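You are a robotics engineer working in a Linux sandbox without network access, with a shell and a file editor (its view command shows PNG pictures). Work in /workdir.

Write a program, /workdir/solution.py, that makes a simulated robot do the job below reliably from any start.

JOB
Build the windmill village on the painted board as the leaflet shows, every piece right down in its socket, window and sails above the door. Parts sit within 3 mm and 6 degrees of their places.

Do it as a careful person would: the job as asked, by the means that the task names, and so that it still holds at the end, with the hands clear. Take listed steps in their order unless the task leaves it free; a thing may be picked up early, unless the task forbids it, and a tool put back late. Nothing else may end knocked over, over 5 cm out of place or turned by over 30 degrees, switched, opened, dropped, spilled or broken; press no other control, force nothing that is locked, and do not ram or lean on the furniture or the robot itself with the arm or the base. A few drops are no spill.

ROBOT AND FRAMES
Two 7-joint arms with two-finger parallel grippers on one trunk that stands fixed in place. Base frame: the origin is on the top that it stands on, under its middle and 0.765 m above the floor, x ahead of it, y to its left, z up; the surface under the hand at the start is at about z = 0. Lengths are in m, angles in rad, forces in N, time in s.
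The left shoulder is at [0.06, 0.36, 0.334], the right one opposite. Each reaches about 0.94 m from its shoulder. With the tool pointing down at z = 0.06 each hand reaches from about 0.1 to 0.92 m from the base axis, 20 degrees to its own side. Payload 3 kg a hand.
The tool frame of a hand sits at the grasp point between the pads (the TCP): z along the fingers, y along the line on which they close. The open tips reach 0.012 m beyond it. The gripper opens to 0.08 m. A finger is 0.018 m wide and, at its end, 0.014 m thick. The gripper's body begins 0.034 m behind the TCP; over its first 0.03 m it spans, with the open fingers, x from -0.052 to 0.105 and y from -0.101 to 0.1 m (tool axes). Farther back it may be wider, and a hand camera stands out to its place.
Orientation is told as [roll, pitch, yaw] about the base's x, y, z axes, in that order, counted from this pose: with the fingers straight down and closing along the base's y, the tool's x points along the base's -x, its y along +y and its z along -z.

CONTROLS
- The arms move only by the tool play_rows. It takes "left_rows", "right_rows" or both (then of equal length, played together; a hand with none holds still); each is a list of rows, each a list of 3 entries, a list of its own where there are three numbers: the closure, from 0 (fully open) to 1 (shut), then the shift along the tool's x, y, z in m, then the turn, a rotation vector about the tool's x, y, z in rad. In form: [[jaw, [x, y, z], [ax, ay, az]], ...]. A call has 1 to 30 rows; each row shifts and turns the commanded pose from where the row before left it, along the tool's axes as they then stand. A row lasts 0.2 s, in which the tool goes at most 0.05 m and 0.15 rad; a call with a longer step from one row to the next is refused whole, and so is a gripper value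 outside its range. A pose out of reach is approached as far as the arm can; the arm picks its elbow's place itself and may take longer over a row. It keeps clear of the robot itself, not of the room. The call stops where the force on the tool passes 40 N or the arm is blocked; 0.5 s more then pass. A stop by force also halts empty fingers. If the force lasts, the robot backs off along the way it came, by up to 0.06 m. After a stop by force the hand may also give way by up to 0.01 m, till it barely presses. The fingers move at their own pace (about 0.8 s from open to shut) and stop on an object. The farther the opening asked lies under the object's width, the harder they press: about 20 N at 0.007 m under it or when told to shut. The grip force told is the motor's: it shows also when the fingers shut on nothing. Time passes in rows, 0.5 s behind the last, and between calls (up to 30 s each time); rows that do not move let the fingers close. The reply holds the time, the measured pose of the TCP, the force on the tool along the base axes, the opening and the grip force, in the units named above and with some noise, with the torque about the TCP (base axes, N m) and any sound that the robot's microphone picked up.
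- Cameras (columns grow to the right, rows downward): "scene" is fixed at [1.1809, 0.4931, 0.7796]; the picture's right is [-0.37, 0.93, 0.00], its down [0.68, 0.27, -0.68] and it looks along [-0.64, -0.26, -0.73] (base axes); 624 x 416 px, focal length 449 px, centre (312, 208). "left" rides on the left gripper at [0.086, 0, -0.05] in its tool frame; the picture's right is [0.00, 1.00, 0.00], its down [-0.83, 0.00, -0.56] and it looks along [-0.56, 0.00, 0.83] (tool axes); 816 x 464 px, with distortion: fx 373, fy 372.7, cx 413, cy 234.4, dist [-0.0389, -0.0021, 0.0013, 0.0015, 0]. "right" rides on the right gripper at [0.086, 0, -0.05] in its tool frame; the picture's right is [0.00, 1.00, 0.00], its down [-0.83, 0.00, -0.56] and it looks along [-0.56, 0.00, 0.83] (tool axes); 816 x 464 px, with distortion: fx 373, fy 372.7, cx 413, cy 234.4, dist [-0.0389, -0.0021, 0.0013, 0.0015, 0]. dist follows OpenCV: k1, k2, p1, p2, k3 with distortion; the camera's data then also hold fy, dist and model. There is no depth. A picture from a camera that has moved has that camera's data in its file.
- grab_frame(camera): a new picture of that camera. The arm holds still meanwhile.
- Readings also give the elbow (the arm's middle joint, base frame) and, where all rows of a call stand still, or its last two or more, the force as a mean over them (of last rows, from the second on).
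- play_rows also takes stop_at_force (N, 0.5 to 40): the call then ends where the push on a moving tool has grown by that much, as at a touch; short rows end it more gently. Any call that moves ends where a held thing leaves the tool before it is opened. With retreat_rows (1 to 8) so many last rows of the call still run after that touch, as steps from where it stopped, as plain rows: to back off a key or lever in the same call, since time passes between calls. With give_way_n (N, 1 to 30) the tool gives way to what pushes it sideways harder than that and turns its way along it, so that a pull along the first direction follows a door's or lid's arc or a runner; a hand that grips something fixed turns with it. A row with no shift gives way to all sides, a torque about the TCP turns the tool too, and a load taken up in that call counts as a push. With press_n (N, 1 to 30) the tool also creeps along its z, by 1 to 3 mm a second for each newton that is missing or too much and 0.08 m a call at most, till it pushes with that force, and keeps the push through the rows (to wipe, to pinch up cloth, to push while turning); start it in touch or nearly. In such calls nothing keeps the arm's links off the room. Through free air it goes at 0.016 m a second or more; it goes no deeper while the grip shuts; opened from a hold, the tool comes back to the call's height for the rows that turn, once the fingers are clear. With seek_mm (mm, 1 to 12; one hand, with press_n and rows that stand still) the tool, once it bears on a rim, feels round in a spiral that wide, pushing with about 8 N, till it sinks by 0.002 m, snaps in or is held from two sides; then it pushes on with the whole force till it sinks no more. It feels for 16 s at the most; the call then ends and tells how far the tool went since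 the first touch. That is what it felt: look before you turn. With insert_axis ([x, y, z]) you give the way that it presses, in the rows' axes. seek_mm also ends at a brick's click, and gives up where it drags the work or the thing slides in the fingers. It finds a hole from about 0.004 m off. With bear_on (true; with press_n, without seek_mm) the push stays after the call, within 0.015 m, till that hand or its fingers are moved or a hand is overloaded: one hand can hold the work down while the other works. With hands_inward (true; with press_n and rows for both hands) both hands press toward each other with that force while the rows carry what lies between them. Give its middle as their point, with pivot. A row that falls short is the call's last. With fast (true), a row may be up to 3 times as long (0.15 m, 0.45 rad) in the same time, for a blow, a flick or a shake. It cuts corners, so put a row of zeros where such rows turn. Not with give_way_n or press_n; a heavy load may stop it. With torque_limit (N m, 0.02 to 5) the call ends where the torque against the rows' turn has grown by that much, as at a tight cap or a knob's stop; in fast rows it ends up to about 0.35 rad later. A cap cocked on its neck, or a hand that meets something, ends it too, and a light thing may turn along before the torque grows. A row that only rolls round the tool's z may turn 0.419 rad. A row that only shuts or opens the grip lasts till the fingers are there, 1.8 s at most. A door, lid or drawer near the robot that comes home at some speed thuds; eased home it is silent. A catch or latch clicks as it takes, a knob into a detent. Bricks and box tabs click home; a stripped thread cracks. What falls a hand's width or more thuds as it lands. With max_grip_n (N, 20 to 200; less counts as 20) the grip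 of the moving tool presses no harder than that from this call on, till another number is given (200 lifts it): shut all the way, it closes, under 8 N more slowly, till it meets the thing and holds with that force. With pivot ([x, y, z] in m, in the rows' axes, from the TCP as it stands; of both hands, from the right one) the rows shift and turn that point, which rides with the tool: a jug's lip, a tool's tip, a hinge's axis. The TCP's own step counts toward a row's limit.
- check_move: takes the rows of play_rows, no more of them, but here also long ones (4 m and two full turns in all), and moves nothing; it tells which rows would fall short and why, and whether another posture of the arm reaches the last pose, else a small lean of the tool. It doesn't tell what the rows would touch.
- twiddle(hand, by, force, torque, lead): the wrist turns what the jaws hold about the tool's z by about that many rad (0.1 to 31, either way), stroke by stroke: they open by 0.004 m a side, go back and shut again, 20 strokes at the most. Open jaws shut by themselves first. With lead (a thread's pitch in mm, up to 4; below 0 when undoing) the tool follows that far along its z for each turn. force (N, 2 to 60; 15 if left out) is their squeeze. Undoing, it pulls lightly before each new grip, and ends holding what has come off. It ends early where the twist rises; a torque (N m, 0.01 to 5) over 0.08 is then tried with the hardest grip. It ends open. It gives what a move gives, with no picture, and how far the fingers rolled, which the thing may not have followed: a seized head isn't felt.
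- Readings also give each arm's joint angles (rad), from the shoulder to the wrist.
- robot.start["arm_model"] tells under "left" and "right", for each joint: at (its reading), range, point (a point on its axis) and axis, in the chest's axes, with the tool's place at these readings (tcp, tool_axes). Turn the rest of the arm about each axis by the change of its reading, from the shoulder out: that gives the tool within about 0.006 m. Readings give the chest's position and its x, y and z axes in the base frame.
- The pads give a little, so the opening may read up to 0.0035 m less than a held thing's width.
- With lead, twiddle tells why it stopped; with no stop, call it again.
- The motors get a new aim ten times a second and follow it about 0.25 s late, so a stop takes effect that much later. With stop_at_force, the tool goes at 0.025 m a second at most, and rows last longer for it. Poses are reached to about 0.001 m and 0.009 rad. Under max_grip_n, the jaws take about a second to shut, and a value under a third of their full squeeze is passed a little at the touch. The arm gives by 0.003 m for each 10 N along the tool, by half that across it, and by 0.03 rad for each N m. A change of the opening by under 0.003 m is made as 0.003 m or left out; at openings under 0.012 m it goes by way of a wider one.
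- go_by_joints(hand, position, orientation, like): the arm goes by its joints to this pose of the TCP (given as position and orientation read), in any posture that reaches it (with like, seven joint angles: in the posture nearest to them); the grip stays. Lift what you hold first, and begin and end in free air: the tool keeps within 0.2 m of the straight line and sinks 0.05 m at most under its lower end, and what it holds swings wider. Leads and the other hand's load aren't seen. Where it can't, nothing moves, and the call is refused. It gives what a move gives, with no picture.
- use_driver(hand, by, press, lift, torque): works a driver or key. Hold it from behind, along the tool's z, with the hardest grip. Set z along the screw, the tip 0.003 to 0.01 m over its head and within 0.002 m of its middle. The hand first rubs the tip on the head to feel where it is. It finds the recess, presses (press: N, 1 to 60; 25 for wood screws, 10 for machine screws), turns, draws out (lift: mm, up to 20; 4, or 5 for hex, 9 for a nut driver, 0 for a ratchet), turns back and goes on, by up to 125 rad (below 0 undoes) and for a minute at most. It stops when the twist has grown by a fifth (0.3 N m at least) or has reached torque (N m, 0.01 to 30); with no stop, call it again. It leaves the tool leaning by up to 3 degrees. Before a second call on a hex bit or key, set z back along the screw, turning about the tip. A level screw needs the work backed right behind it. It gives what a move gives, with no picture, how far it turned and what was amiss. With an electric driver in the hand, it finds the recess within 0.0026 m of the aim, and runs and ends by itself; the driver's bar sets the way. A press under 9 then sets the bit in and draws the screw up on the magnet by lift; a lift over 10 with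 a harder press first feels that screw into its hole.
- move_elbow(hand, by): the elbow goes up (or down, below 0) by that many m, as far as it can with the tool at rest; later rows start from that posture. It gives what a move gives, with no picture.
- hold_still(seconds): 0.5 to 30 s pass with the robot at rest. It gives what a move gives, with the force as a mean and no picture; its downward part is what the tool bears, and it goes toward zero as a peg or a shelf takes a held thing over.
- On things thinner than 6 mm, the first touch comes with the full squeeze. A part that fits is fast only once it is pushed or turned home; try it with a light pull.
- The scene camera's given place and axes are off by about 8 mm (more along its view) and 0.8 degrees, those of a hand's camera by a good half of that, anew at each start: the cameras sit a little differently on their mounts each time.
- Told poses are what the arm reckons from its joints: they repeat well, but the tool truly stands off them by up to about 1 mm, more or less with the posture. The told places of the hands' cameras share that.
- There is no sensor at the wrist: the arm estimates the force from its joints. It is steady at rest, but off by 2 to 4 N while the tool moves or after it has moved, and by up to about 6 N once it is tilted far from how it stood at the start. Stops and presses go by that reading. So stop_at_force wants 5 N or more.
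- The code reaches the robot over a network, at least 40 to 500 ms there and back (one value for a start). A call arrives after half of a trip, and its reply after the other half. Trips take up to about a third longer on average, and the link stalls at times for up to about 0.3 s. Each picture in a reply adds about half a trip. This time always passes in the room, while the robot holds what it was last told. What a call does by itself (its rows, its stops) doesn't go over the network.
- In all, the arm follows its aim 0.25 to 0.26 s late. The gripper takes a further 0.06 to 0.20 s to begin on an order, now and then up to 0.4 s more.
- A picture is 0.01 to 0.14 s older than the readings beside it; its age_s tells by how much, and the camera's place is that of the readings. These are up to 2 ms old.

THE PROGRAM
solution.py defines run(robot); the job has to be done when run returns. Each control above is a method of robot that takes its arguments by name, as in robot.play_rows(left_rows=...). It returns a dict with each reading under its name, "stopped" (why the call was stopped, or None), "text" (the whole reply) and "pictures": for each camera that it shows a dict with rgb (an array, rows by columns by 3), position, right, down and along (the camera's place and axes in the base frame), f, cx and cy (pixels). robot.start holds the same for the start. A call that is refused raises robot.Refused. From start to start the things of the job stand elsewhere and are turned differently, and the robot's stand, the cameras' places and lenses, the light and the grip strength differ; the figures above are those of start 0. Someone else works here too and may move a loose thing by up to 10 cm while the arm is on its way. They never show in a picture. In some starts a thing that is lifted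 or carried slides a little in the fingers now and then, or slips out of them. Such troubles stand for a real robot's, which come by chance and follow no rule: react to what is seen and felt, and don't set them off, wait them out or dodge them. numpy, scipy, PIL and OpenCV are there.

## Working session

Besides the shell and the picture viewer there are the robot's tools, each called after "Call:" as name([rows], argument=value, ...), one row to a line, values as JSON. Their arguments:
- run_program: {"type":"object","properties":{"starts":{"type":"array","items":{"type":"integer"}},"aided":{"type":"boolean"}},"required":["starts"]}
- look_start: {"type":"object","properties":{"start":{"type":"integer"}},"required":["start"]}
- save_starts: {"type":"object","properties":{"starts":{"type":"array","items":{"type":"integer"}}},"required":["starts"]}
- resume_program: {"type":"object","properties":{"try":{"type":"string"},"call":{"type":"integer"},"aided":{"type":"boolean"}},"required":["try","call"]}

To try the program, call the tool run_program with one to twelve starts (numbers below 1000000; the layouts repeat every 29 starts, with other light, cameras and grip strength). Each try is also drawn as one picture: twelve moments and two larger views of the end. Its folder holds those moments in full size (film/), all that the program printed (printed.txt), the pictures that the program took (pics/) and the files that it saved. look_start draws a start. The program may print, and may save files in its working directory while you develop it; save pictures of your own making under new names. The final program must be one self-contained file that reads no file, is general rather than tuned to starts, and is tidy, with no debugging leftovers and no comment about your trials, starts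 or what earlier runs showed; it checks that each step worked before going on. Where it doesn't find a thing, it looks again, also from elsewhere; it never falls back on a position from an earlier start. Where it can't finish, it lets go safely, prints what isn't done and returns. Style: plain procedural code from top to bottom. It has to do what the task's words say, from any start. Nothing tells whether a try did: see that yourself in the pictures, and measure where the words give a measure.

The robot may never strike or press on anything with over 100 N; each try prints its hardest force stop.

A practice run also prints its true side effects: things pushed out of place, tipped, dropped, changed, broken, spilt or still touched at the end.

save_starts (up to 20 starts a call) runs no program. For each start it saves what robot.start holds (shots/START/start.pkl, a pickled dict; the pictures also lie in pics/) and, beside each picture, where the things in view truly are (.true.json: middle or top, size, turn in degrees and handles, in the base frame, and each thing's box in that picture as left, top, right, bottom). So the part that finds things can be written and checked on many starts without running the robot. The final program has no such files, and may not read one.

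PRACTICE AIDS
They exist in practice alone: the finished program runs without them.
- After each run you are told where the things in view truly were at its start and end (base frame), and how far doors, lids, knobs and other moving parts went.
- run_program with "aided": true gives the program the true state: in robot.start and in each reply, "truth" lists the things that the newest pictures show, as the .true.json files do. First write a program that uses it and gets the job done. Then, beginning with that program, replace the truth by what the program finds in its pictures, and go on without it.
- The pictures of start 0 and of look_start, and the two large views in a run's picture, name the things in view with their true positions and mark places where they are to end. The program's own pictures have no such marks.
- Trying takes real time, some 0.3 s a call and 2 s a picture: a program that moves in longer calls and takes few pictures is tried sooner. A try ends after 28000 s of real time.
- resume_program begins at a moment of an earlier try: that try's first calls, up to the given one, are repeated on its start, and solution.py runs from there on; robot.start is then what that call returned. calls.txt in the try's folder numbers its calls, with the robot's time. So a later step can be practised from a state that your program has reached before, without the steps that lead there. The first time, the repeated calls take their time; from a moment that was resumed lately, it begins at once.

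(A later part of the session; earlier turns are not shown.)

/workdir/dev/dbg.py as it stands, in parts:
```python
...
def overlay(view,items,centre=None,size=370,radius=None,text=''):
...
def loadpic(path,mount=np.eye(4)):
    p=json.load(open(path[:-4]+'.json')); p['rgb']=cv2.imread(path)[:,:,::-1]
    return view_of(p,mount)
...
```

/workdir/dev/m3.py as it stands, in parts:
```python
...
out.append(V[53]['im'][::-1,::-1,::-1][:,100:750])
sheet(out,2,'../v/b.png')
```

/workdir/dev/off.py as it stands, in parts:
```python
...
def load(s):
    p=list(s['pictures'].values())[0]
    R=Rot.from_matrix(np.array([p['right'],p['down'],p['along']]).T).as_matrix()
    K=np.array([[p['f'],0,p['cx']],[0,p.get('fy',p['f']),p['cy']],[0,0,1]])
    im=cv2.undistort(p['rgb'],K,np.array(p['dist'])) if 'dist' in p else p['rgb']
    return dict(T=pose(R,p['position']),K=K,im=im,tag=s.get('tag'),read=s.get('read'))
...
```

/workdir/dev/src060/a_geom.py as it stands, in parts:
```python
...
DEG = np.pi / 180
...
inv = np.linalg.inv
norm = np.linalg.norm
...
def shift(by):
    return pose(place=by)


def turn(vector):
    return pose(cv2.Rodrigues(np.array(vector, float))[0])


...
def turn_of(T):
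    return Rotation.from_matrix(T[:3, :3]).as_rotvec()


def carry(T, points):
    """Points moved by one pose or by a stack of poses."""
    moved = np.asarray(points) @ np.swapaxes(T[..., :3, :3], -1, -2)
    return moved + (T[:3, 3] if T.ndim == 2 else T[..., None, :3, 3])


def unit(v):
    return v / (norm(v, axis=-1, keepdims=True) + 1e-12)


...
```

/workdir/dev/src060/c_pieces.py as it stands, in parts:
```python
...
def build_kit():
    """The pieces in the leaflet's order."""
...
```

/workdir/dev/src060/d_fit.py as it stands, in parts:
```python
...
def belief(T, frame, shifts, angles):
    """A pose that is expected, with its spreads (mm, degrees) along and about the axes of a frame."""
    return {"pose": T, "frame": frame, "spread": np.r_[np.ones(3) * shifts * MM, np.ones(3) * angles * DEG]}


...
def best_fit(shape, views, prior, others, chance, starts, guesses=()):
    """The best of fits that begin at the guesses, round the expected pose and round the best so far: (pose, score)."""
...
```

View /workdir/runs/062_start648399/film.png

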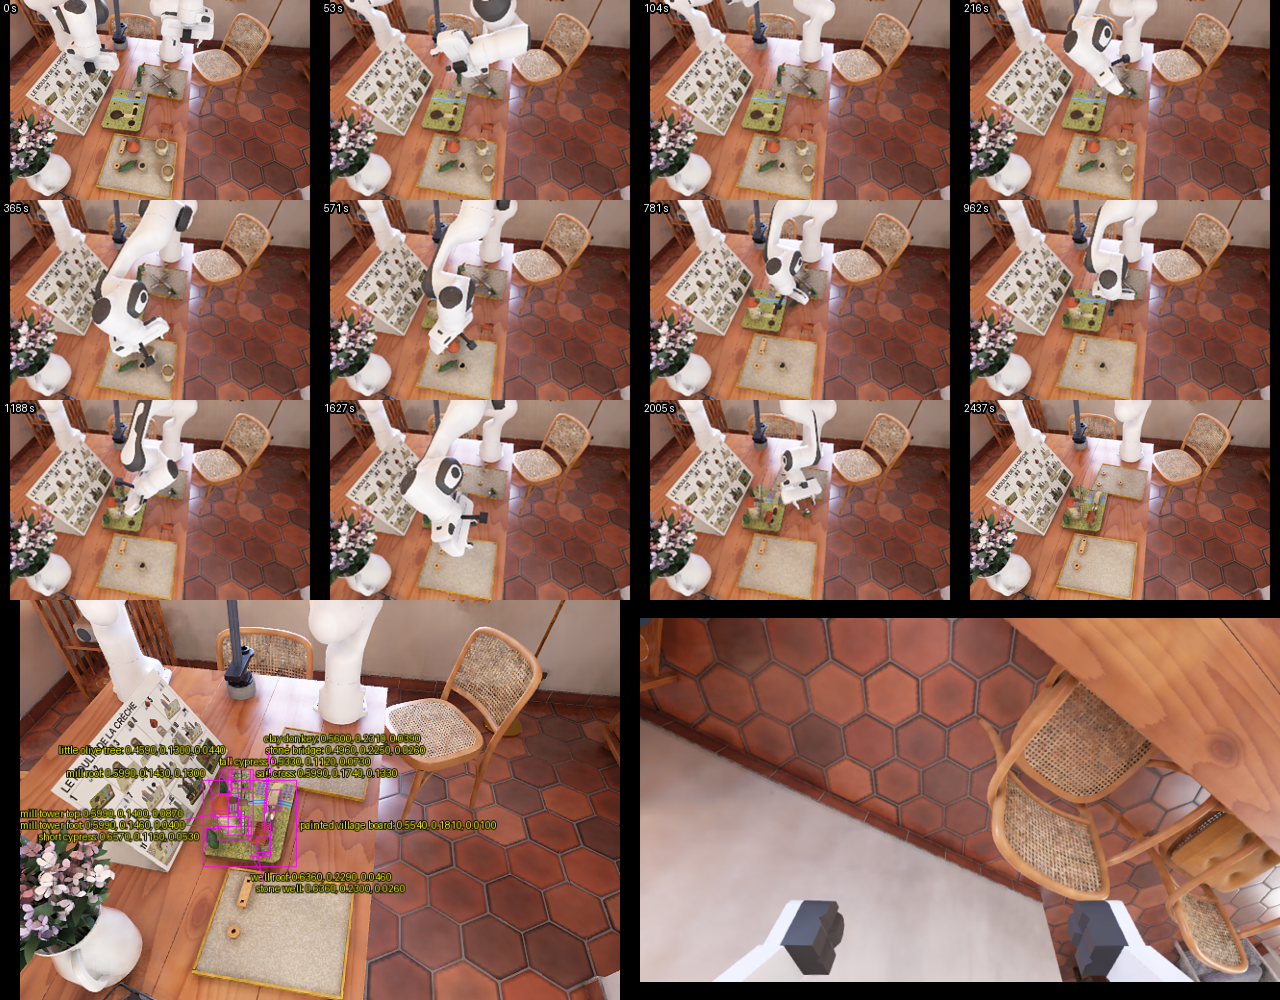

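Call:
run_program(starts=[480985,305485,980438,33629,561044,82896,973851,357190])

```text
start 480985: the program ran to its end; ended at 1668 s after 1240 calls; force stops 0; side effects: none; picture: runs/063_start480985/film.png
truly, at the start (base frame, m): painted village board middle [0.583, -0.149, 0.01], turned 90.0 degrees; mill tower foot middle [0.813, -0.46, 0.038], turned 127.0 degrees; mill tower top middle [0.819, -0.23, 0.025], turned -60.0 degrees; well roof middle [0.625, -0.379, 0.046], turned 90.0 degrees; mill roof middle [0.712, -0.37, 0.034], turned 150.0 degrees; sail cross middle [0.69, 0.167, 0.03], turned -96.0 degrees; tall cypress middle [0.608, 0.05, 0.071], turned 89.0 degrees; stone well middle [0.715, -0.473, 0.024], turned 90.0 degrees; stone bridge middle [0.83, 0.161, 0.024], turned 104.0 degrees; little olive tree middle [0.527, 0.097, 0.034], turned 109.0 degrees; clay donkey middle [0.796, 0.053, 0.037], turned 173.0 degrees; short cypress middle [0.661, -0.446, 0.02], turned -167.0 degrees; flower bunch middle [0.381, -0.526, 0.254], turned 0.0 degrees; flower jug middle [0.399, -0.546, 0.101], turned -50.0 degrees; village piece tray middle [0.715, -0.438, 0.012], turned 90.0 degrees; village piece tray middle [0.719, 0.118, 0.014], turned 89.0 degrees
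truly, at the end (base frame, m): painted village board middle [0.583, -0.149, 0.01], turned 90.0 degrees; mill tower foot middle [0.548, -0.194, 0.04], turned 90.0 degrees; mill tower top middle [0.543, -0.194, 0.087], turned 90.0 degrees; well roof middle [0.631, -0.232, 0.046], turned 90.0 degrees; mill roof middle [0.545, -0.194, 0.13], turned 91.0 degrees; sail cross middle [0.577, -0.194, 0.133], turned -89.0 degrees; tall cypress middle [0.515, -0.127, 0.073], turned 104.0 degrees; stone well middle [0.631, -0.232, 0.026], turned 4.0 degrees; stone bridge middle [0.629, -0.091, 0.026], turned -90.0 degrees; little olive tree middle [0.533, -0.054, 0.044], turned 116.0 degrees; clay donkey middle [0.633, -0.157, 0.039], turned 90.0 degrees; short cypress middle [0.517, -0.252, 0.053], turned -180.0 degrees; flower bunch middle [0.381, -0.526, 0.254], turned 0.0 degrees; windmill leaflet middle [0.338, -0.142, 0.133], turned 84.0 degrees
The village is built.

start 305485: the program ran to its end; ended at 2136 s after 1335 calls; force stops 0; side effects: none; picture: runs/063_start305485/film.png
truly, at the start (base frame, m): painted village board middle [0.549, 0.183, 0.01], turned 180.0 degrees; mill tower foot middle [0.615, 0.407, 0.03], turned -6.0 degrees; mill tower top middle [0.86, 0.415, 0.033], turned 130.0 degrees; well roof middle [0.773, 0.406, 0.023], turned 173.0 degrees; mill roof middle [0.738, 0.3, 0.034], turned -173.0 degrees; sail cross middle [0.317, 0.326, 0.03], turned 179.0 degrees; tall cypress middle [0.35, 0.208, 0.071], turned 179.0 degrees; stone well middle [0.844, 0.32, 0.024], turned -150.0 degrees; stone bridge middle [0.204, 0.281, 0.024], turned 25.0 degrees; little olive tree middle [0.209, 0.196, 0.042], turned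 -31.0 degrees; clay donkey middle [0.34, 0.437, 0.037], turned 164.0 degrees; short cypress middle [0.812, 0.215, 0.02], turned 139.0 degrees; windmill leaflet middle [0.525, -0.057, 0.133], turned 176.0 degrees; village piece tray middle [0.282, 0.319, 0.014], turned 179.0 degrees; flower bunch middle [0.926, -0.019, 0.254], turned 90.0 degrees
truly, at the end (base frame, m): painted village board middle [0.549, 0.183, 0.01], turned -180.0 degrees; mill tower foot middle [0.594, 0.148, 0.04], turned 180.0 degrees; mill tower top middle [0.594, 0.142, 0.087], turned 179.0 degrees; well roof middle [0.632, 0.231, 0.046], turned 0.0 degrees; mill roof middle [0.594, 0.145, 0.13], turned -180.0 degrees; sail cross middle [0.594, 0.175, 0.133], turned 89.0 degrees; tall cypress middle [0.527, 0.115, 0.073], turned 88.0 degrees; stone well middle [0.632, 0.231, 0.026], turned 89.0 degrees; stone bridge middle [0.491, 0.228, 0.026], turned 179.0 degrees; little olive tree middle [0.454, 0.133, 0.044], turned -89.0 degrees; clay donkey middle [0.556, 0.233, 0.039], turned 180.0 degrees; short cypress middle [0.652, 0.117, 0.053], turned -38.0 degrees
truly, parts that move: giftbox right inner wall turns from 90 (shut) to 0 (open) degrees: 0 at the start, 0 to 0 on the way, 0 at the end; giftbox right back ear turns from 90 (shut) to 0 (open) degrees: 0 at the start, 0 to 0 on the way, 0 at the end
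The village is built.

start 980438: the program ran to its end; ended at 1635 s after 1100 calls; force stops 0; side effects: none; picture: runs/063_start980438/film.png
truly, at the start (base frame, m): painted village board middle [0.554, 0.202, 0.01], turned -179.0 degrees; mill tower foot middle [0.765, 0.411, 0.038], turned -146.0 degrees; mill tower top middle [0.873, 0.408, 0.033], turned 129.0 degrees; well roof middle [0.616, 0.373, 0.036], turned -167.0 degrees; mill roof middle [0.843, 0.298, 0.034], turned -179.0 degrees; sail cross middle [0.283, 0.324, 0.03], turned -177.0 degrees; tall cypress middle [0.333, 0.212, 0.071], turned 176.0 degrees; stone well middle [0.652, 0.433, 0.016], turned -32.0 degrees; stone bridge middle [0.181, 0.392, 0.024], turned 79.0 degrees; little olive tree middle [0.301, 0.117, 0.034], turned 122.0 degrees; clay donkey middle [0.361, 0.441, 0.037], turned 123.0 degrees; short cypress middle [0.86, 0.223, 0.051], turned 179.0 degrees; windmill leaflet middle [0.54, -0.073, 0.133], turned 180.0 degrees; village piece tray middle [0.272, 0.327, 0.014], turned 176.0 degrees; flower bunch middle [0.926, -0.019, 0.254], turned 90.0 degrees
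truly, at the end (base frame, m): painted village board middle [0.554, 0.202, 0.01], turned -179.0 degrees; mill tower foot middle [0.6, 0.167, 0.04], turned -179.0 degrees; mill tower top middle [0.6, 0.163, 0.087], turned -179.0 degrees; well roof middle [0.636, 0.252, 0.046], turned -179.0 degrees; mill roof middle [0.6, 0.166, 0.13], turned -179.0 degrees; sail cross middle [0.599, 0.197, 0.133], turned 104.0 degrees; tall cypress middle [0.534, 0.134, 0.073], turned 110.0 degrees; stone well middle [0.637, 0.252, 0.026], turned -4.0 degrees; stone bridge middle [0.496, 0.245, 0.026], turned -179.0 degrees; little olive tree middle [0.46, 0.15, 0.044], turned -143.0 degrees; clay donkey middle [0.561, 0.252, 0.039], turned -178.0 degrees; short cypress middle [0.658, 0.138, 0.053], turned 87.0 degrees
The village is built.

start 33629: the program ran to its end; ended at 1562 s after 1167 calls; force stops 0; side effects: none; picture: runs/063_start33629/film.png
truly, at the start (base frame, m): painted village board middle [0.549, 0.183, 0.01], turned 180.0 degrees; mill tower foot middle [0.753, 0.395, 0.038], turned 25.0 degrees; mill tower top middle [0.648, 0.416, 0.025], turned 0.0 degrees; well roof middle [0.787, 0.282, 0.023], turned 97.0 degrees; mill roof middle [0.858, 0.396, 0.034], turned 128.0 degrees; sail cross middle [0.317, 0.326, 0.03], turned 179.0 degrees; tall cypress middle [0.35, 0.208, 0.071], turned 179.0 degrees; stone well middle [0.857, 0.306, 0.024], turned 179.0 degrees; stone bridge middle [0.163, 0.29, 0.02], turned -164.0 degrees; little olive tree middle [0.243, 0.133, 0.034], turned 115.0 degrees; clay donkey middle [0.205, 0.432, 0.037], turned -90.0 degrees; short cypress middle [0.647, 0.312, 0.012], turned 28.0 degrees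; windmill leaflet middle [0.543, -0.052, 0.133], turned 177.0 degrees; village piece tray middle [0.282, 0.319, 0.014], turned 179.0 degrees; flower bunch middle [0.926, -0.019, 0.254], turned 90.0 degrees
truly, at the end (base frame, m): painted village board middle [0.549, 0.183, 0.01], turned 180.0 degrees; mill tower foot middle [0.594, 0.148, 0.04], turned -180.0 degrees; mill tower top middle [0.594, 0.143, 0.087], turned -180.0 degrees; well roof middle [0.632, 0.231, 0.046], turned 0.0 degrees; mill roof middle [0.594, 0.145, 0.13], turned -179.0 degrees; sail cross middle [0.593, 0.176, 0.133], turned 69.0 degrees; tall cypress middle [0.527, 0.115, 0.073], turned 93.0 degrees; stone well middle [0.633, 0.231, 0.026], turned 87.0 degrees; stone bridge middle [0.492, 0.228, 0.026], turned 0.0 degrees; little olive tree middle [0.454, 0.133, 0.044], turned 132.0 degrees; clay donkey middle [0.556, 0.233, 0.039], turned 180.0 degrees; short cypress middle [0.652, 0.117, 0.053], turned -149.0 degrees
The village is built.

start 561044: the program ran to its end; ended at 1601 s after 1221 calls; force stops 0; side effects: none; picture: runs/063_start561044/film.png
truly, at the start (base frame, m): painted village board middle [0.549, 0.183, 0.01], turned -180.0 degrees; mill tower foot middle [0.623, 0.38, 0.03], turned -144.0 degrees; mill tower top middle [0.864, 0.401, 0.033], turned 129.0 degrees; well roof middle [0.783, 0.263, 0.039], turned 155.0 degrees; mill roof middle [0.751, 0.407, 0.034], turned 132.0 degrees; sail cross middle [0.358, 0.389, 0.03], turned -77.0 degrees; tall cypress middle [0.35, 0.208, 0.071], turned 179.0 degrees; stone well middle [0.816, 0.273, 0.024], turned -148.0 degrees; stone bridge middle [0.191, 0.41, 0.024], turned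 -75.0 degrees; little olive tree middle [0.284, 0.201, 0.042], turned -177.0 degrees; clay donkey middle [0.204, 0.293, 0.037], turned -159.0 degrees; short cypress middle [0.863, 0.331, 0.02], turned -150.0 degrees; windmill leaflet middle [0.526, -0.039, 0.133], turned 176.0 degrees; village piece tray middle [0.282, 0.319, 0.014], turned 179.0 degrees; flower bunch middle [0.926, -0.019, 0.254], turned 90.0 degrees; flower jug middle [0.946, -0.001, 0.101], turned 40.0 degrees
truly, at the end (base frame, m): painted village board middle [0.549, 0.183, 0.01], turned -180.0 degrees; mill tower foot middle [0.595, 0.148, 0.04], turned -180.0 degrees; mill tower top middle [0.595, 0.144, 0.087], turned -180.0 degrees; well roof middle [0.631, 0.231, 0.046], turned -180.0 degrees; mill roof middle [0.596, 0.147, 0.13], turned 179.0 degrees; sail cross middle [0.597, 0.178, 0.133], turned -82.0 degrees; tall cypress middle [0.527, 0.115, 0.073], turned 113.0 degrees; stone well middle [0.631, 0.231, 0.026], turned -155.0 degrees; stone bridge middle [0.491, 0.228, 0.026], turned 0.0 degrees; little olive tree middle [0.454, 0.133, 0.044], turned 89.0 degrees; clay donkey middle [0.556, 0.233, 0.039], turned -180.0 degrees; short cypress middle [0.652, 0.118, 0.053], turned -51.0 degrees
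The village is built.

start 82896: the program ran to its end; ended at 1864 s after 1125 calls; force stops 0; side effects: none; picture: runs/063_start82896/film.png
truly, at the start (base frame, m): painted village board middle [0.549, 0.183, 0.01], turned -180.0 degrees; mill tower foot middle [0.756, 0.405, 0.038], turned -146.0 degrees; mill tower top middle [0.873, 0.383, 0.033], turned -37.0 degrees; well roof middle [0.795, 0.21, 0.027], turned 118.0 degrees; mill roof middle [0.754, 0.305, 0.034], turned -121.0 degrees; sail cross middle [0.256, 0.318, 0.03], turned 97.0 degrees; tall cypress middle [0.35, 0.208, 0.071], turned 179.0 degrees; stone well middle [0.619, 0.365, 0.016], turned -13.0 degrees; stone bridge middle [0.239, 0.43, 0.024], turned -166.0 degrees; little olive tree middle [0.271, 0.163, 0.034], turned -15.0 degrees; clay donkey middle [0.371, 0.306, 0.037], turned -111.0 degrees; short cypress middle [0.85, 0.217, 0.051], turned 179.0 degrees; flower bunch middle [0.926, -0.019, 0.254], turned 90.0 degrees; windmill leaflet middle [0.53, -0.07, 0.133], turned 174.0 degrees; flower jug middle [0.946, -0.001, 0.101], turned 40.0 degrees; village piece tray middle [0.282, 0.319, 0.014], turned 179.0 degrees
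truly, at the end (base frame, m): painted village board middle [0.549, 0.183, 0.01], turned -180.0 degrees; mill tower foot middle [0.594, 0.148, 0.04], turned -180.0 degrees; mill tower top middle [0.594, 0.142, 0.087], turned -179.0 degrees; well roof middle [0.632, 0.232, 0.046], turned 0.0 degrees; mill roof middle [0.594, 0.145, 0.13], turned -178.0 degrees; sail cross middle [0.593, 0.176, 0.133], turned 0.0 degrees; tall cypress middle [0.527, 0.115, 0.073], turned 80.0 degrees; stone well middle [0.632, 0.231, 0.026], turned 71.0 degrees; stone bridge middle [0.491, 0.228, 0.026], turned 0.0 degrees; little olive tree middle [0.454, 0.133, 0.044], turned -17.0 degrees; clay donkey middle [0.557, 0.233, 0.039], turned 180.0 degrees; short cypress middle [0.652, 0.117, 0.053], turned -67.0 degrees
The village is built.

start 973851: the program ran to its end; ended at 1704 s after 1368 calls; force stops 0; side effects: none; picture: runs/063_start973851/film.png
truly, at the start (base frame, m): painted village board middle [0.549, 0.183, 0.01], turned 180.0 degrees; mill tower foot middle [0.769, 0.416, 0.038], turned -24.0 degrees; mill tower top middle [0.633, 0.372, 0.025], turned 48.0 degrees; well roof middle [0.865, 0.433, 0.023], turned -4.0 degrees; mill roof middle [0.767, 0.293, 0.034], turned 133.0 degrees; sail cross middle [0.304, 0.335, 0.03], turned 177.0 degrees; tall cypress middle [0.332, 0.215, 0.071], turned 177.0 degrees; stone well middle [0.873, 0.363, 0.024], turned -9.0 degrees; stone bridge middle [0.214, 0.423, 0.024], turned -90.0 degrees; little olive tree middle [0.244, 0.161, 0.034], turned -6.0 degrees; clay donkey middle [0.332, 0.445, 0.037], turned 162.0 degrees; short cypress middle [0.868, 0.221, 0.051], turned 180.0 degrees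; windmill leaflet middle [0.552, -0.051, 0.133], turned 178.0 degrees; flower bunch middle [0.926, -0.019, 0.254], turned 90.0 degrees; village piece tray middle [0.269, 0.329, 0.014], turned 177.0 degrees; flower jug middle [0.946, -0.001, 0.101], turned 40.0 degrees
truly, at the end (base frame, m): painted village board middle [0.549, 0.183, 0.01], turned 180.0 degrees; mill tower foot middle [0.594, 0.147, 0.04], turned 180.0 degrees; mill tower top middle [0.594, 0.142, 0.087], turned -179.0 degrees; well roof middle [0.632, 0.23, 0.046], turned 0.0 degrees; mill roof middle [0.594, 0.145, 0.13], turned 180.0 degrees; sail cross middle [0.594, 0.176, 0.133], turned 0.0 degrees; tall cypress middle [0.527, 0.115, 0.073], turned 34.0 degrees; stone well middle [0.632, 0.231, 0.026], turned -158.0 degrees; stone bridge middle [0.491, 0.228, 0.026], turned 0.0 degrees; little olive tree middle [0.454, 0.133, 0.044], turned -91.0 degrees; clay donkey middle [0.556, 0.233, 0.039], turned -180.0 degrees; short cypress middle [0.652, 0.117, 0.053], turned -73.0 degrees
The village is built.

start 357190: the program ran to its end; ended at 1601 s after 1200 calls; force stops 0; side effects: none; picture: runs/063_start357190/film.png
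truly, at the start (base frame, m): painted village board middle [0.549, 0.183, 0.01], turned 180.0 degrees; mill tower foot middle [0.668, 0.451, 0.03], turned -11.0 degrees; mill tower top middle [0.864, 0.401, 0.033], turned 129.0 degrees; well roof middle [0.653, 0.353, 0.036], turned 146.0 degrees; mill roof middle [0.776, 0.302, 0.034], turned -146.0 degrees; sail cross middle [0.246, 0.296, 0.03], turned 98.0 degrees; tall cypress middle [0.35, 0.208, 0.071], turned 179.0 degrees; stone well middle [0.857, 0.306, 0.024], turned 179.0 degrees; stone bridge middle [0.211, 0.433, 0.024], turned 99.0 degrees; little olive tree middle [0.243, 0.126, 0.034], turned -59.0 degrees; clay donkey middle [0.34, 0.437, 0.037], turned 164.0 degrees; short cypress middle [0.87, 0.257, 0.02], turned -112.0 degrees; windmill leaflet middle [0.548, -0.078, 0.133], turned 178.0 degrees; flower bunch middle [0.926, -0.019, 0.254], turned 90.0 degrees; flower jug middle [0.946, -0.001, 0.101], turned 40.0 degrees; village piece tray middle [0.282, 0.319, 0.014], turned 179.0 degrees
truly, at the end (base frame, m): painted village board middle [0.549, 0.183, 0.01], turned -180.0 degrees; mill tower foot middle [0.594, 0.147, 0.04], turned -180.0 degrees; mill tower top middle [0.594, 0.142, 0.087], turned -179.0 degrees; well roof middle [0.632, 0.231, 0.046], turned -180.0 degrees; mill roof middle [0.594, 0.144, 0.13], turned -180.0 degrees; sail cross middle [0.594, 0.175, 0.133], turned 0.0 degrees; tall cypress middle [0.527, 0.115, 0.073], turned 76.0 degrees; stone well middle [0.632, 0.231, 0.026], turned 73.0 degrees; stone bridge middle [0.49, 0.228, 0.026], turned -180.0 degrees; little olive tree middle [0.454, 0.133, 0.044], turned -42.0 degrees; clay donkey middle [0.557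, 0.233, 0.039], turned -179.0 degrees; short cypress middle [0.652, 0.117, 0.053], turned -37.0 degrees
The village is built.
```

```bash
cd /workdir; md5sum solution.py dev/final_v3.py runs/063_start33629/solution.py; cat runs/06[23]*/calls.txt | awk '{$1="";$2="";print}' | sort | uniq -c; sed -n 1,58p src/h_stereo.py | grep -A14 "def cross_of_views"; grep -A22 "^def board_seen" src/g_board.py; f=$(ls runs/063_start33629/pics/*.json | tail -1); cat $f | head -c 900
```

```text
c74100d934559305ba53cc55498e6061  solution.py
c74100d934559305ba53cc55498e6061  dev/final_v3.py
c74100d934559305ba53cc55498e6061  runs/063_start33629/solution.py
    400   s check_move
   5082   s go_by_joints
   4716   s grab_frame
   4716   s hold_still
   5017   s play_rows
def cross_of_views(job, hand, room, aside):
    """A picture from where the camera is, and one from a little way to each side."""
    views = [snap(job, hand)]
    middle, joints = job["aim"][hand], joints_of(job, hand)
    for way in (X, Y, -X, -Y):
        tools = np.array([shift(views[0]["pose"][:3, :3] @ way * aside * share) @ middle for share in (1, 0.6, -0.5)])
        free = in_free_air(tools, room, carried_points(job, hand))
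        found = best_posture(job, hand, tools[free], np.array([0, 2, 4])[free], room, joints)
        if found and travel(job, hand, found[1], room):
            views.append(snap(job, hand))
    return views


def off_robot(job, hand, cloud, margin):
    """The part of a cloud that is not the robot itself."""
def board_seen(job, view, reach=14):
    """The board's pose as one view shows it, or None if it is not about where it was."""
    prior = belief(job["board"], job["board"], (15, 15, 1), (0.15, 0.15, 8))
    return fit_points(view, prior, *match_paint(job["paint"], view, job["board"], reach))


def solve_mount(views, board):
    """How the camera sits off its told place, from views of the board: (that offset, each view's pose, the board)."""
    paint = board_chart(views[0], board)
    matches = [match_paint(paint, view, board, 44) for view in views[1:]]
    firsts = [project(views[0], carry(board, places))[0] for places, _ in matches]

    def cameras(x):
        return [dict(view, pose=view["pose"] @ motion(x[:6] * MM) @ motion(own * MM))
                for view, own in zip(views, np.pad(x[7:], (0, 7 + 6 * len(views) - len(x))).reshape(-1, 6))]

    def misses(x):
        first, *rest = cameras(x)
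        eye = first["pose"][:3, 3]
        ways = [rays(first, pixels) for pixels in firsts]
        return np.vstack([project(view, eye + way / way[:, 2:] * (board[2, 3] + x[6] * MM - eye[2]))[0] - match[1]
                          for view, way, match in zip(rest, ways, matches)])

{"position": [0.5099, 0.5067, 0.0574], "right": [0.9996, 0.0014, -0.0284], "down": [0.0262, -0.4426, 0.8964], "along": [-0.0113, -0.8968, -0.4424], "f": 373.0, "cx": 413.0, "cy": 234.4, "fy": 372.7, "dist": [-0.0389, -0.0021, 0.0013, 0.0015, 0], "model": "radial", "age_s": 0.014}
```

```bash
cd /workdir/dev && cat > t72.py <<'EOF'
from dbg import *
kit=build_kit(); rng=np.random.default_rng(0); S=kit['sail cross']
B={648399:(.554,.181,180),404006:(.592,-.151,92),396032:(.556,.203,180),480985:(.583,-.149,90),980438:(.554,.202,181)}
ims=[]
for d in sorted(glob.glob('/workdir/runs/06[23]_*')):
    s=int(d.split('start')[1]); x,y,a=B.get(s,(.549,.183,180))
    seat=shift((x,y,.0187))@turn(Z*a*DEG)
    for n in ('tower foot','tower top','mill roof','sail cross'): seat=seat@kit[n]['seat']
    P=sorted((int(f.split('/')[-1].split('_')[0]),f,json.load(open(f))) for f in glob.glob(d+'/pics/*.json'))
    scans=[];i=0
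    while i<len(P)-3:
        al=np.array([p[2]['along'] for p in P[i:i+4]]);po=np.array([p[2]['position'] for p in P[i:i+4]]);dd=norm(po[1:]-po[0],axis=1)
        if norm(al-al[0],axis=1).max()<.03 and al[0,2]<-.8 and po[0,2]>.24 and dd.min()>.012 and dd.max()<.04 and abs((po-po[0])@al[0]).max()<.004: scans.append(P[i][0]);i+=4
        else: i+=1
    hub=carry(seat,S['middle']);c=[]
    for k,f,j in P[-24:]:
        w=hub-j['position'];z=w@j['along']
        if z>0 and abs(w@j['right']/z)<.8 and abs(w@j['down']/z)<.45: c.append((unit(w)@seat[:3,2],f))
    views=[loadpic(f[:-5]+'.png') for _,f in sorted(c)[:2]];res=[]
    for v in views:
        T,sc=best_fit(S,[v],belief(seat,seat@shift(S['middle']),5,(2,2,20)),[],rng,16,[seat@turn(Z*g*DEG) for g in range(-40,41,10)])
        res.append((sc,(turn_of(inv(seat)@T)[2]/DEG+45)%90-45,T,v))
    sc,spin,T,v=max(res,key=lambda r:r[0])
    print(s,'spin',[round(r[1],1) for r in res],'score',[round(r[0],2) for r in res],'scans',len(scans),'late',[k for k in scans if k>330])
    ims.append(overlay(v,[(S,T)],size=290,radius=.095,text='%d spin %.1f'%(s,spin)))
cv2.imwrite('../v/a.png',np.vstack([np.hstack(ims[i:i+4]) for i in range(0,16,4)]))
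EOF
N=80 python3 t72.py
```

```text
247673 spin [np.float64(-2.1), np.float64(-3.0)] score [np.float64(0.88), np.float64(0.74)] scans 9 late []
396032 spin [np.float64(0.2), np.float64(-0.2)] score [np.float64(0.82), np.float64(0.83)] scans 9 late []
404006 spin [np.float64(-0.5), np.float64(0.1)] score [np.float64(0.76), np.float64(0.6)] scans 9 late []
486041 spin [np.float64(0.4), np.float64(1.1)] score [np.float64(0.78), np.float64(0.7)] scans 9 late []
509320 spin [np.float64(-0.7), np.float64(-0.4)] score [np.float64(0.72), np.float64(0.84)] scans 9 late []
584572 spin [np.float64(0.4), np.float64(0.4)] score [np.float64(0.76), np.float64(0.81)] scans 9 late []
648399 spin [np.float64(-3.1), np.float64(-9.6)] score [np.float64(0.88), np.float64(0.53)] scans 30 late [759, 774, 790, 1122, 1137, 1152, 1180, 1195, 1211, 1227, 1243, 1258, 1273, 1288, 1304, 1319, 1334, 1349]
934114 spin [np.float64(13.4), np.float64(1.4)] score [np.float64(0.44), np.float64(0.6)] scans 12 late [854, 870, 885]
305485 spin [np.float64(0.1), np.float64(-0.2)] score [np.float64(0.81), np.float64(0.88)] scans 9 late []
33629 spin [np.float64(-2.6), np.float64(0.8)] score [np.float64(0.8), np.float64(0.53)] scans 12 late []
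357190 spin [np.float64(0.7), np.float64(0.1)] score [np.float64(0.85), np.float64(0.59)] scans 9 late []
480985 spin [np.float64(0.1), np.float64(0.3)] score [np.float64(0.85), np.float64(0.76)] scans 12 late [415, 431, 447]
561044 spin [np.float64(0.7), np.float64(1.4)] score [np.float64(0.82), np.float64(0.65)] scans 15 late [558, 574, 589, 930, 946, 961]
82896 spin [np.float64(2.7), np.float64(0.8)] score [np.float64(0.56), np.float64(0.58)] scans 9 late []
973851 spin [np.float64(1.1), np.float64(-0.2)] score [np.float64(0.88), np.float64(0.68)] scans 12 late [1074, 1090, 1105]
980438 spin [np.float64(1.4), np.float64(1.5)] score [np.float64(0.55), np.float64(0.81)] scans 9 late []
```

View /workdir/v/a.png

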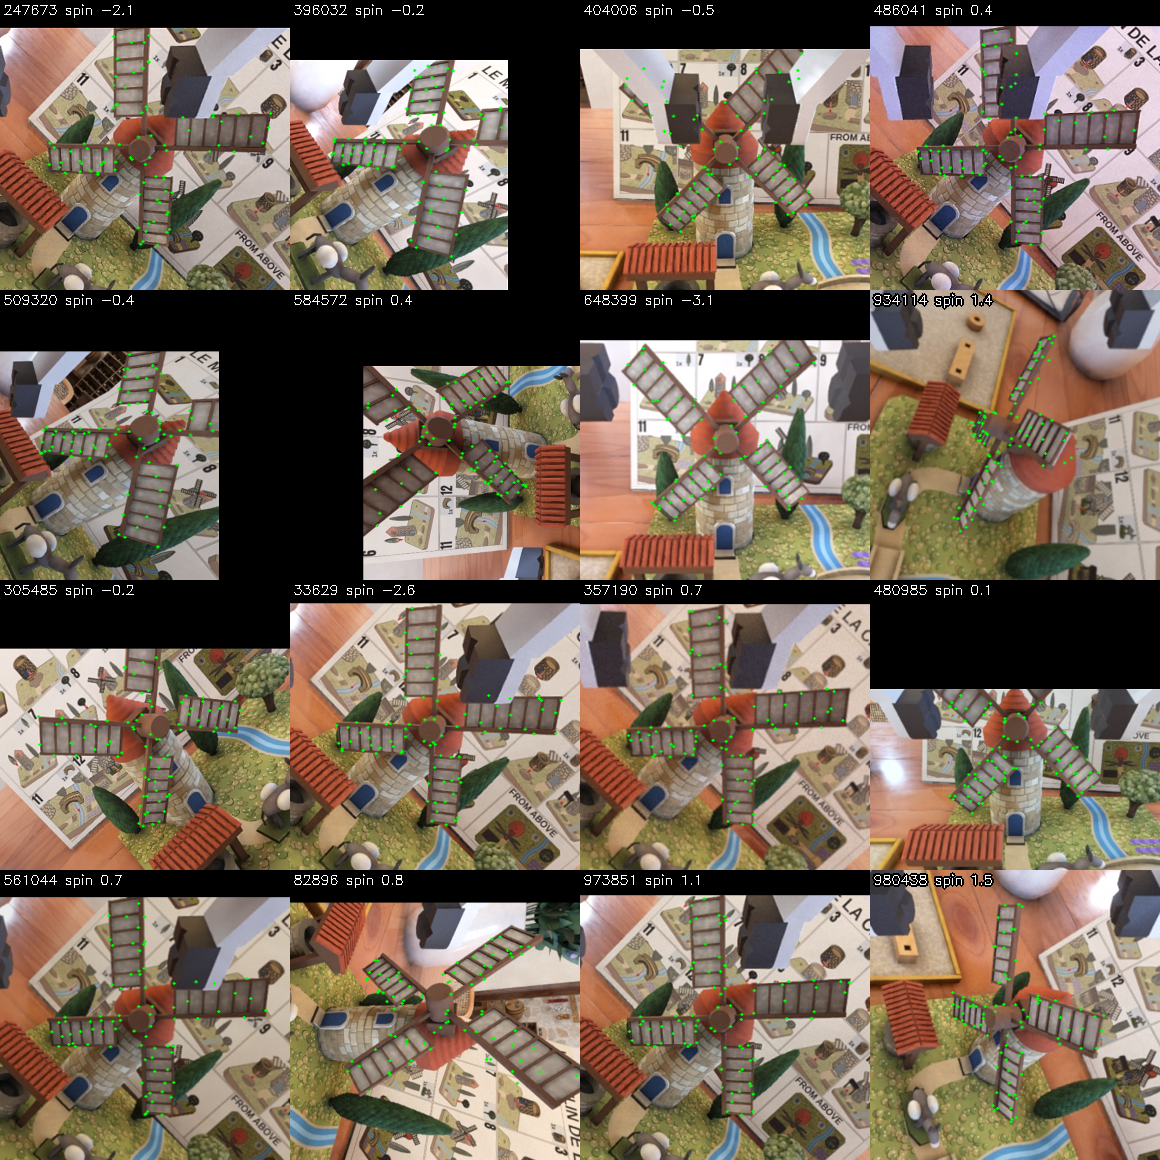

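```bash
cd /workdir/dev && cat > t73.py <<'EOF'
from dbg import *
rows=[]
for s in (648399,934114,33629,480985,561044,973851):
    d=glob.glob('/workdir/runs/06[23]_start%d'%s)[0]
    P=sorted((int(f.split('/')[-1].split('_')[0]),f,json.load(open(f))) for f in glob.glob(d+'/pics/*.json'))
    P=[p for p in P if p[0]>0]
    calls=[l.split()[-1] for l in open(d+'/calls.txt')]; G=[n for n,c in enumerate(calls) if c=='grab_frame']
    scans=[];i=0
    while i<len(P)-3:
        al=np.array([p[2]['along'] for p in P[i:i+4]]);po=np.array([p[2]['position'] for p in P[i:i+4]]);dd=norm(po[1:]-po[0],axis=1)
        if norm(al-al[0],axis=1).max()<.03 and al[0,2]<-.8 and po[0,2]>.24 and dd.min()>.012 and dd.max()<.04 and abs((po-po[0])@al[0]).max()<.004: scans.append(i);i+=4
        else: i+=1
    for a,b in zip(scans,scans[1:]):
        if b-a>5 and b>scans[8]:
            print(s,P[b][0],''.join({'grab_frame':'P','go_by_joints':'j','play_rows':'r','hold_still':'','check_move':'?'}[c] for c in calls[G[b-7]:G[b]]))
            rows.append(np.hstack([cv2.putText(cv2.resize(cv2.imread(P[k][1][:-5]+'.png'),(290,165),interpolation=cv2.INTER_AREA),'%d %d'%(s,P[k][0]),(3,14),0,.5,(0,255,0),2) for k in range(b-4,b+1)]))
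h=(len(rows)+1)//2
cv2.imwrite('../v/a.png',np.vstack(rows[:h]));cv2.imwrite('../v/b.png',np.vstack(rows[h:]))
EOF
python3 t73.py
```

```text
648399 289 PjPjPjPjPjPjjPjj
648399 759 PrrrPrPrjjjjjPrrrrrjPjPjjPj
648399 1122 PrrrrrPrrrrrjPjjPjjPjjjjPjPj
648399 1180 PjjPjPjPjPjPjjPjj
934114 854 PrPrrjPjPjPjjPjPj
33629 287 PjPjPjPjjPjPjPj
480985 415 PrPrrrjPjjPjjPjPjjPj
561044 558 PjjPrj?PrrrPrrrjPjPjjjjPj
561044 930 PrrrrrPrPrjjjjPrrrrjPjPjPj
973851 1074 PrrrrPrPrjjjjPrrrjPjPjjPj
```

View /workdir/v/a.png

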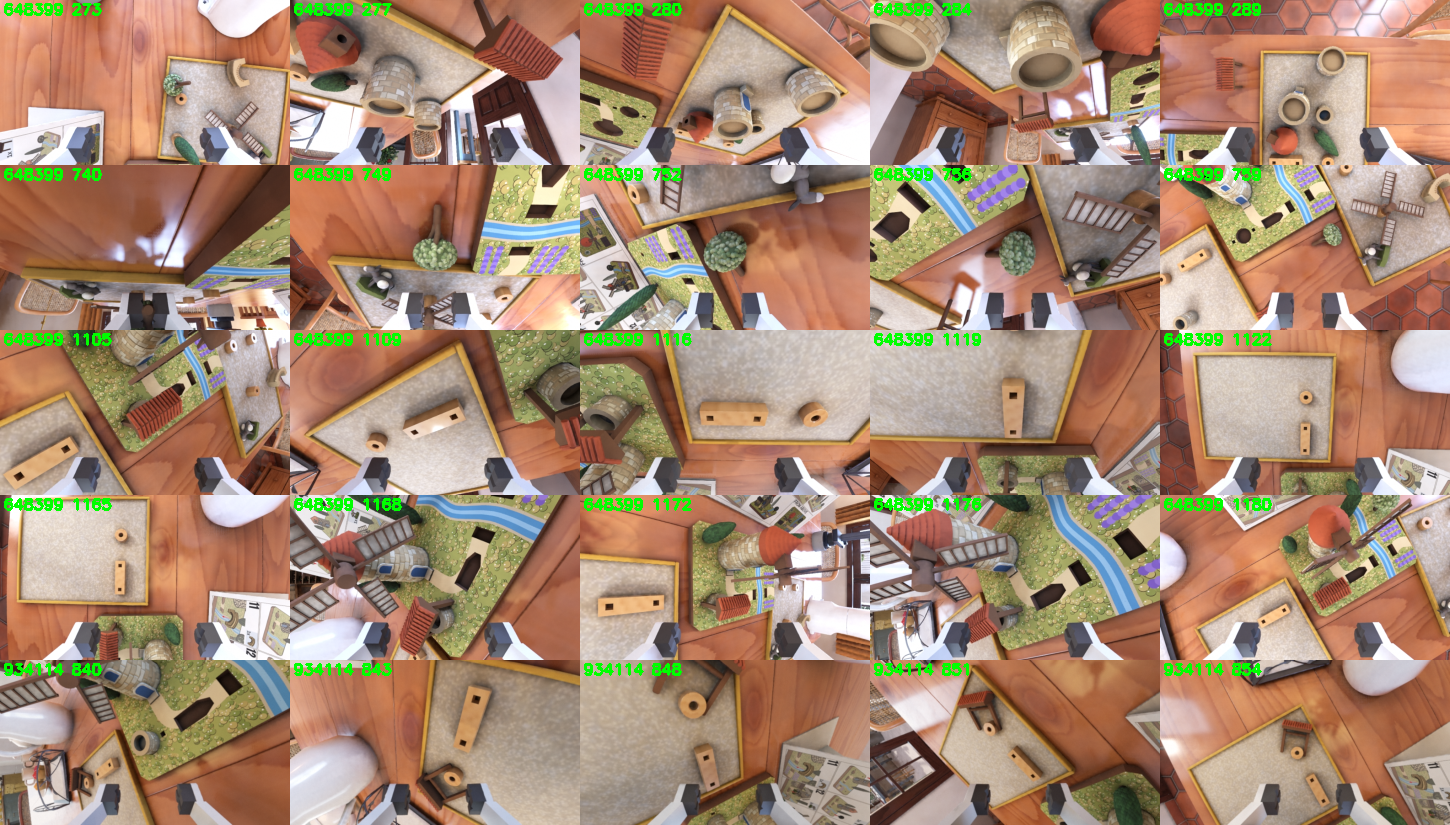

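View /workdir/v/b.png

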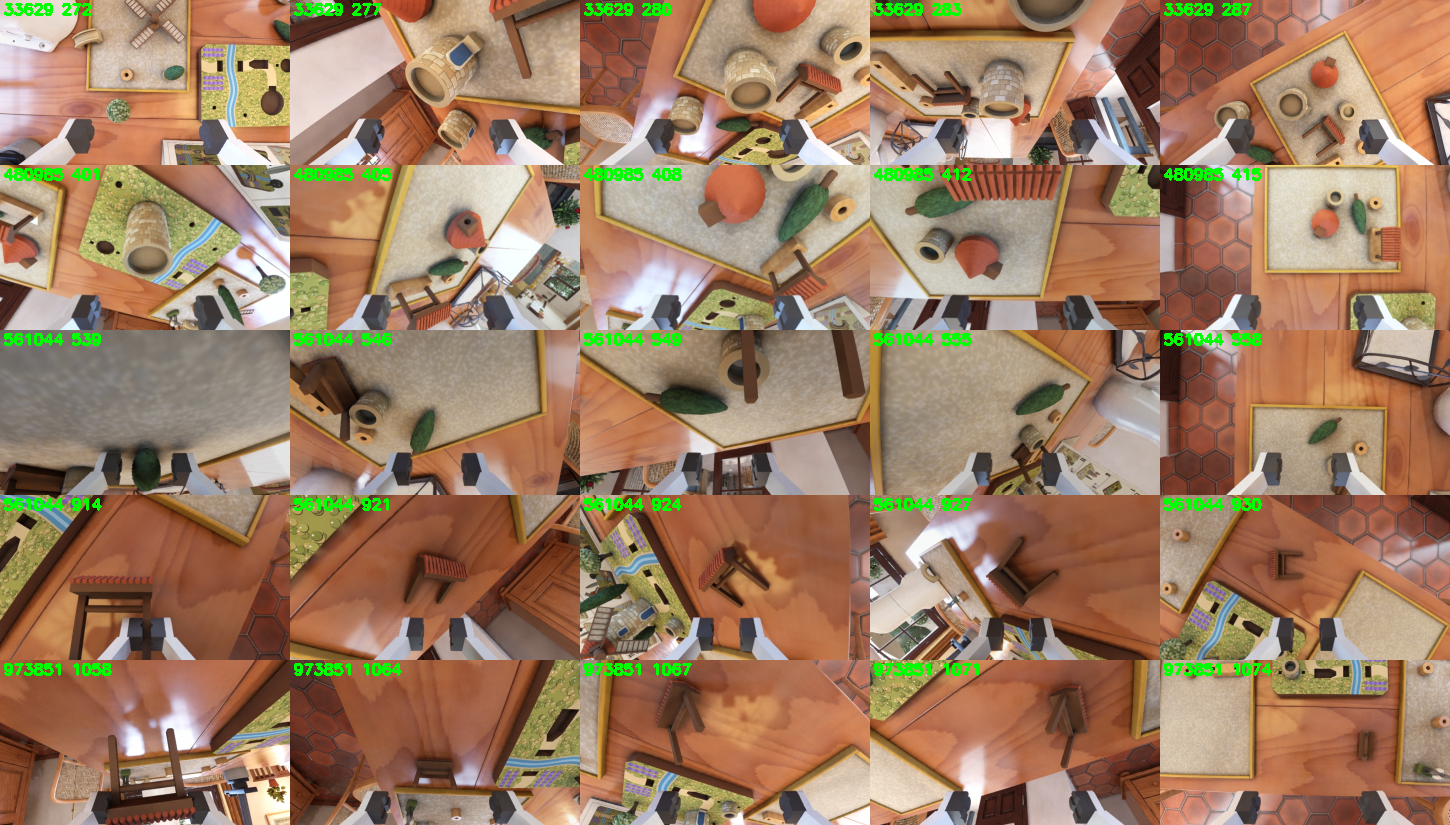

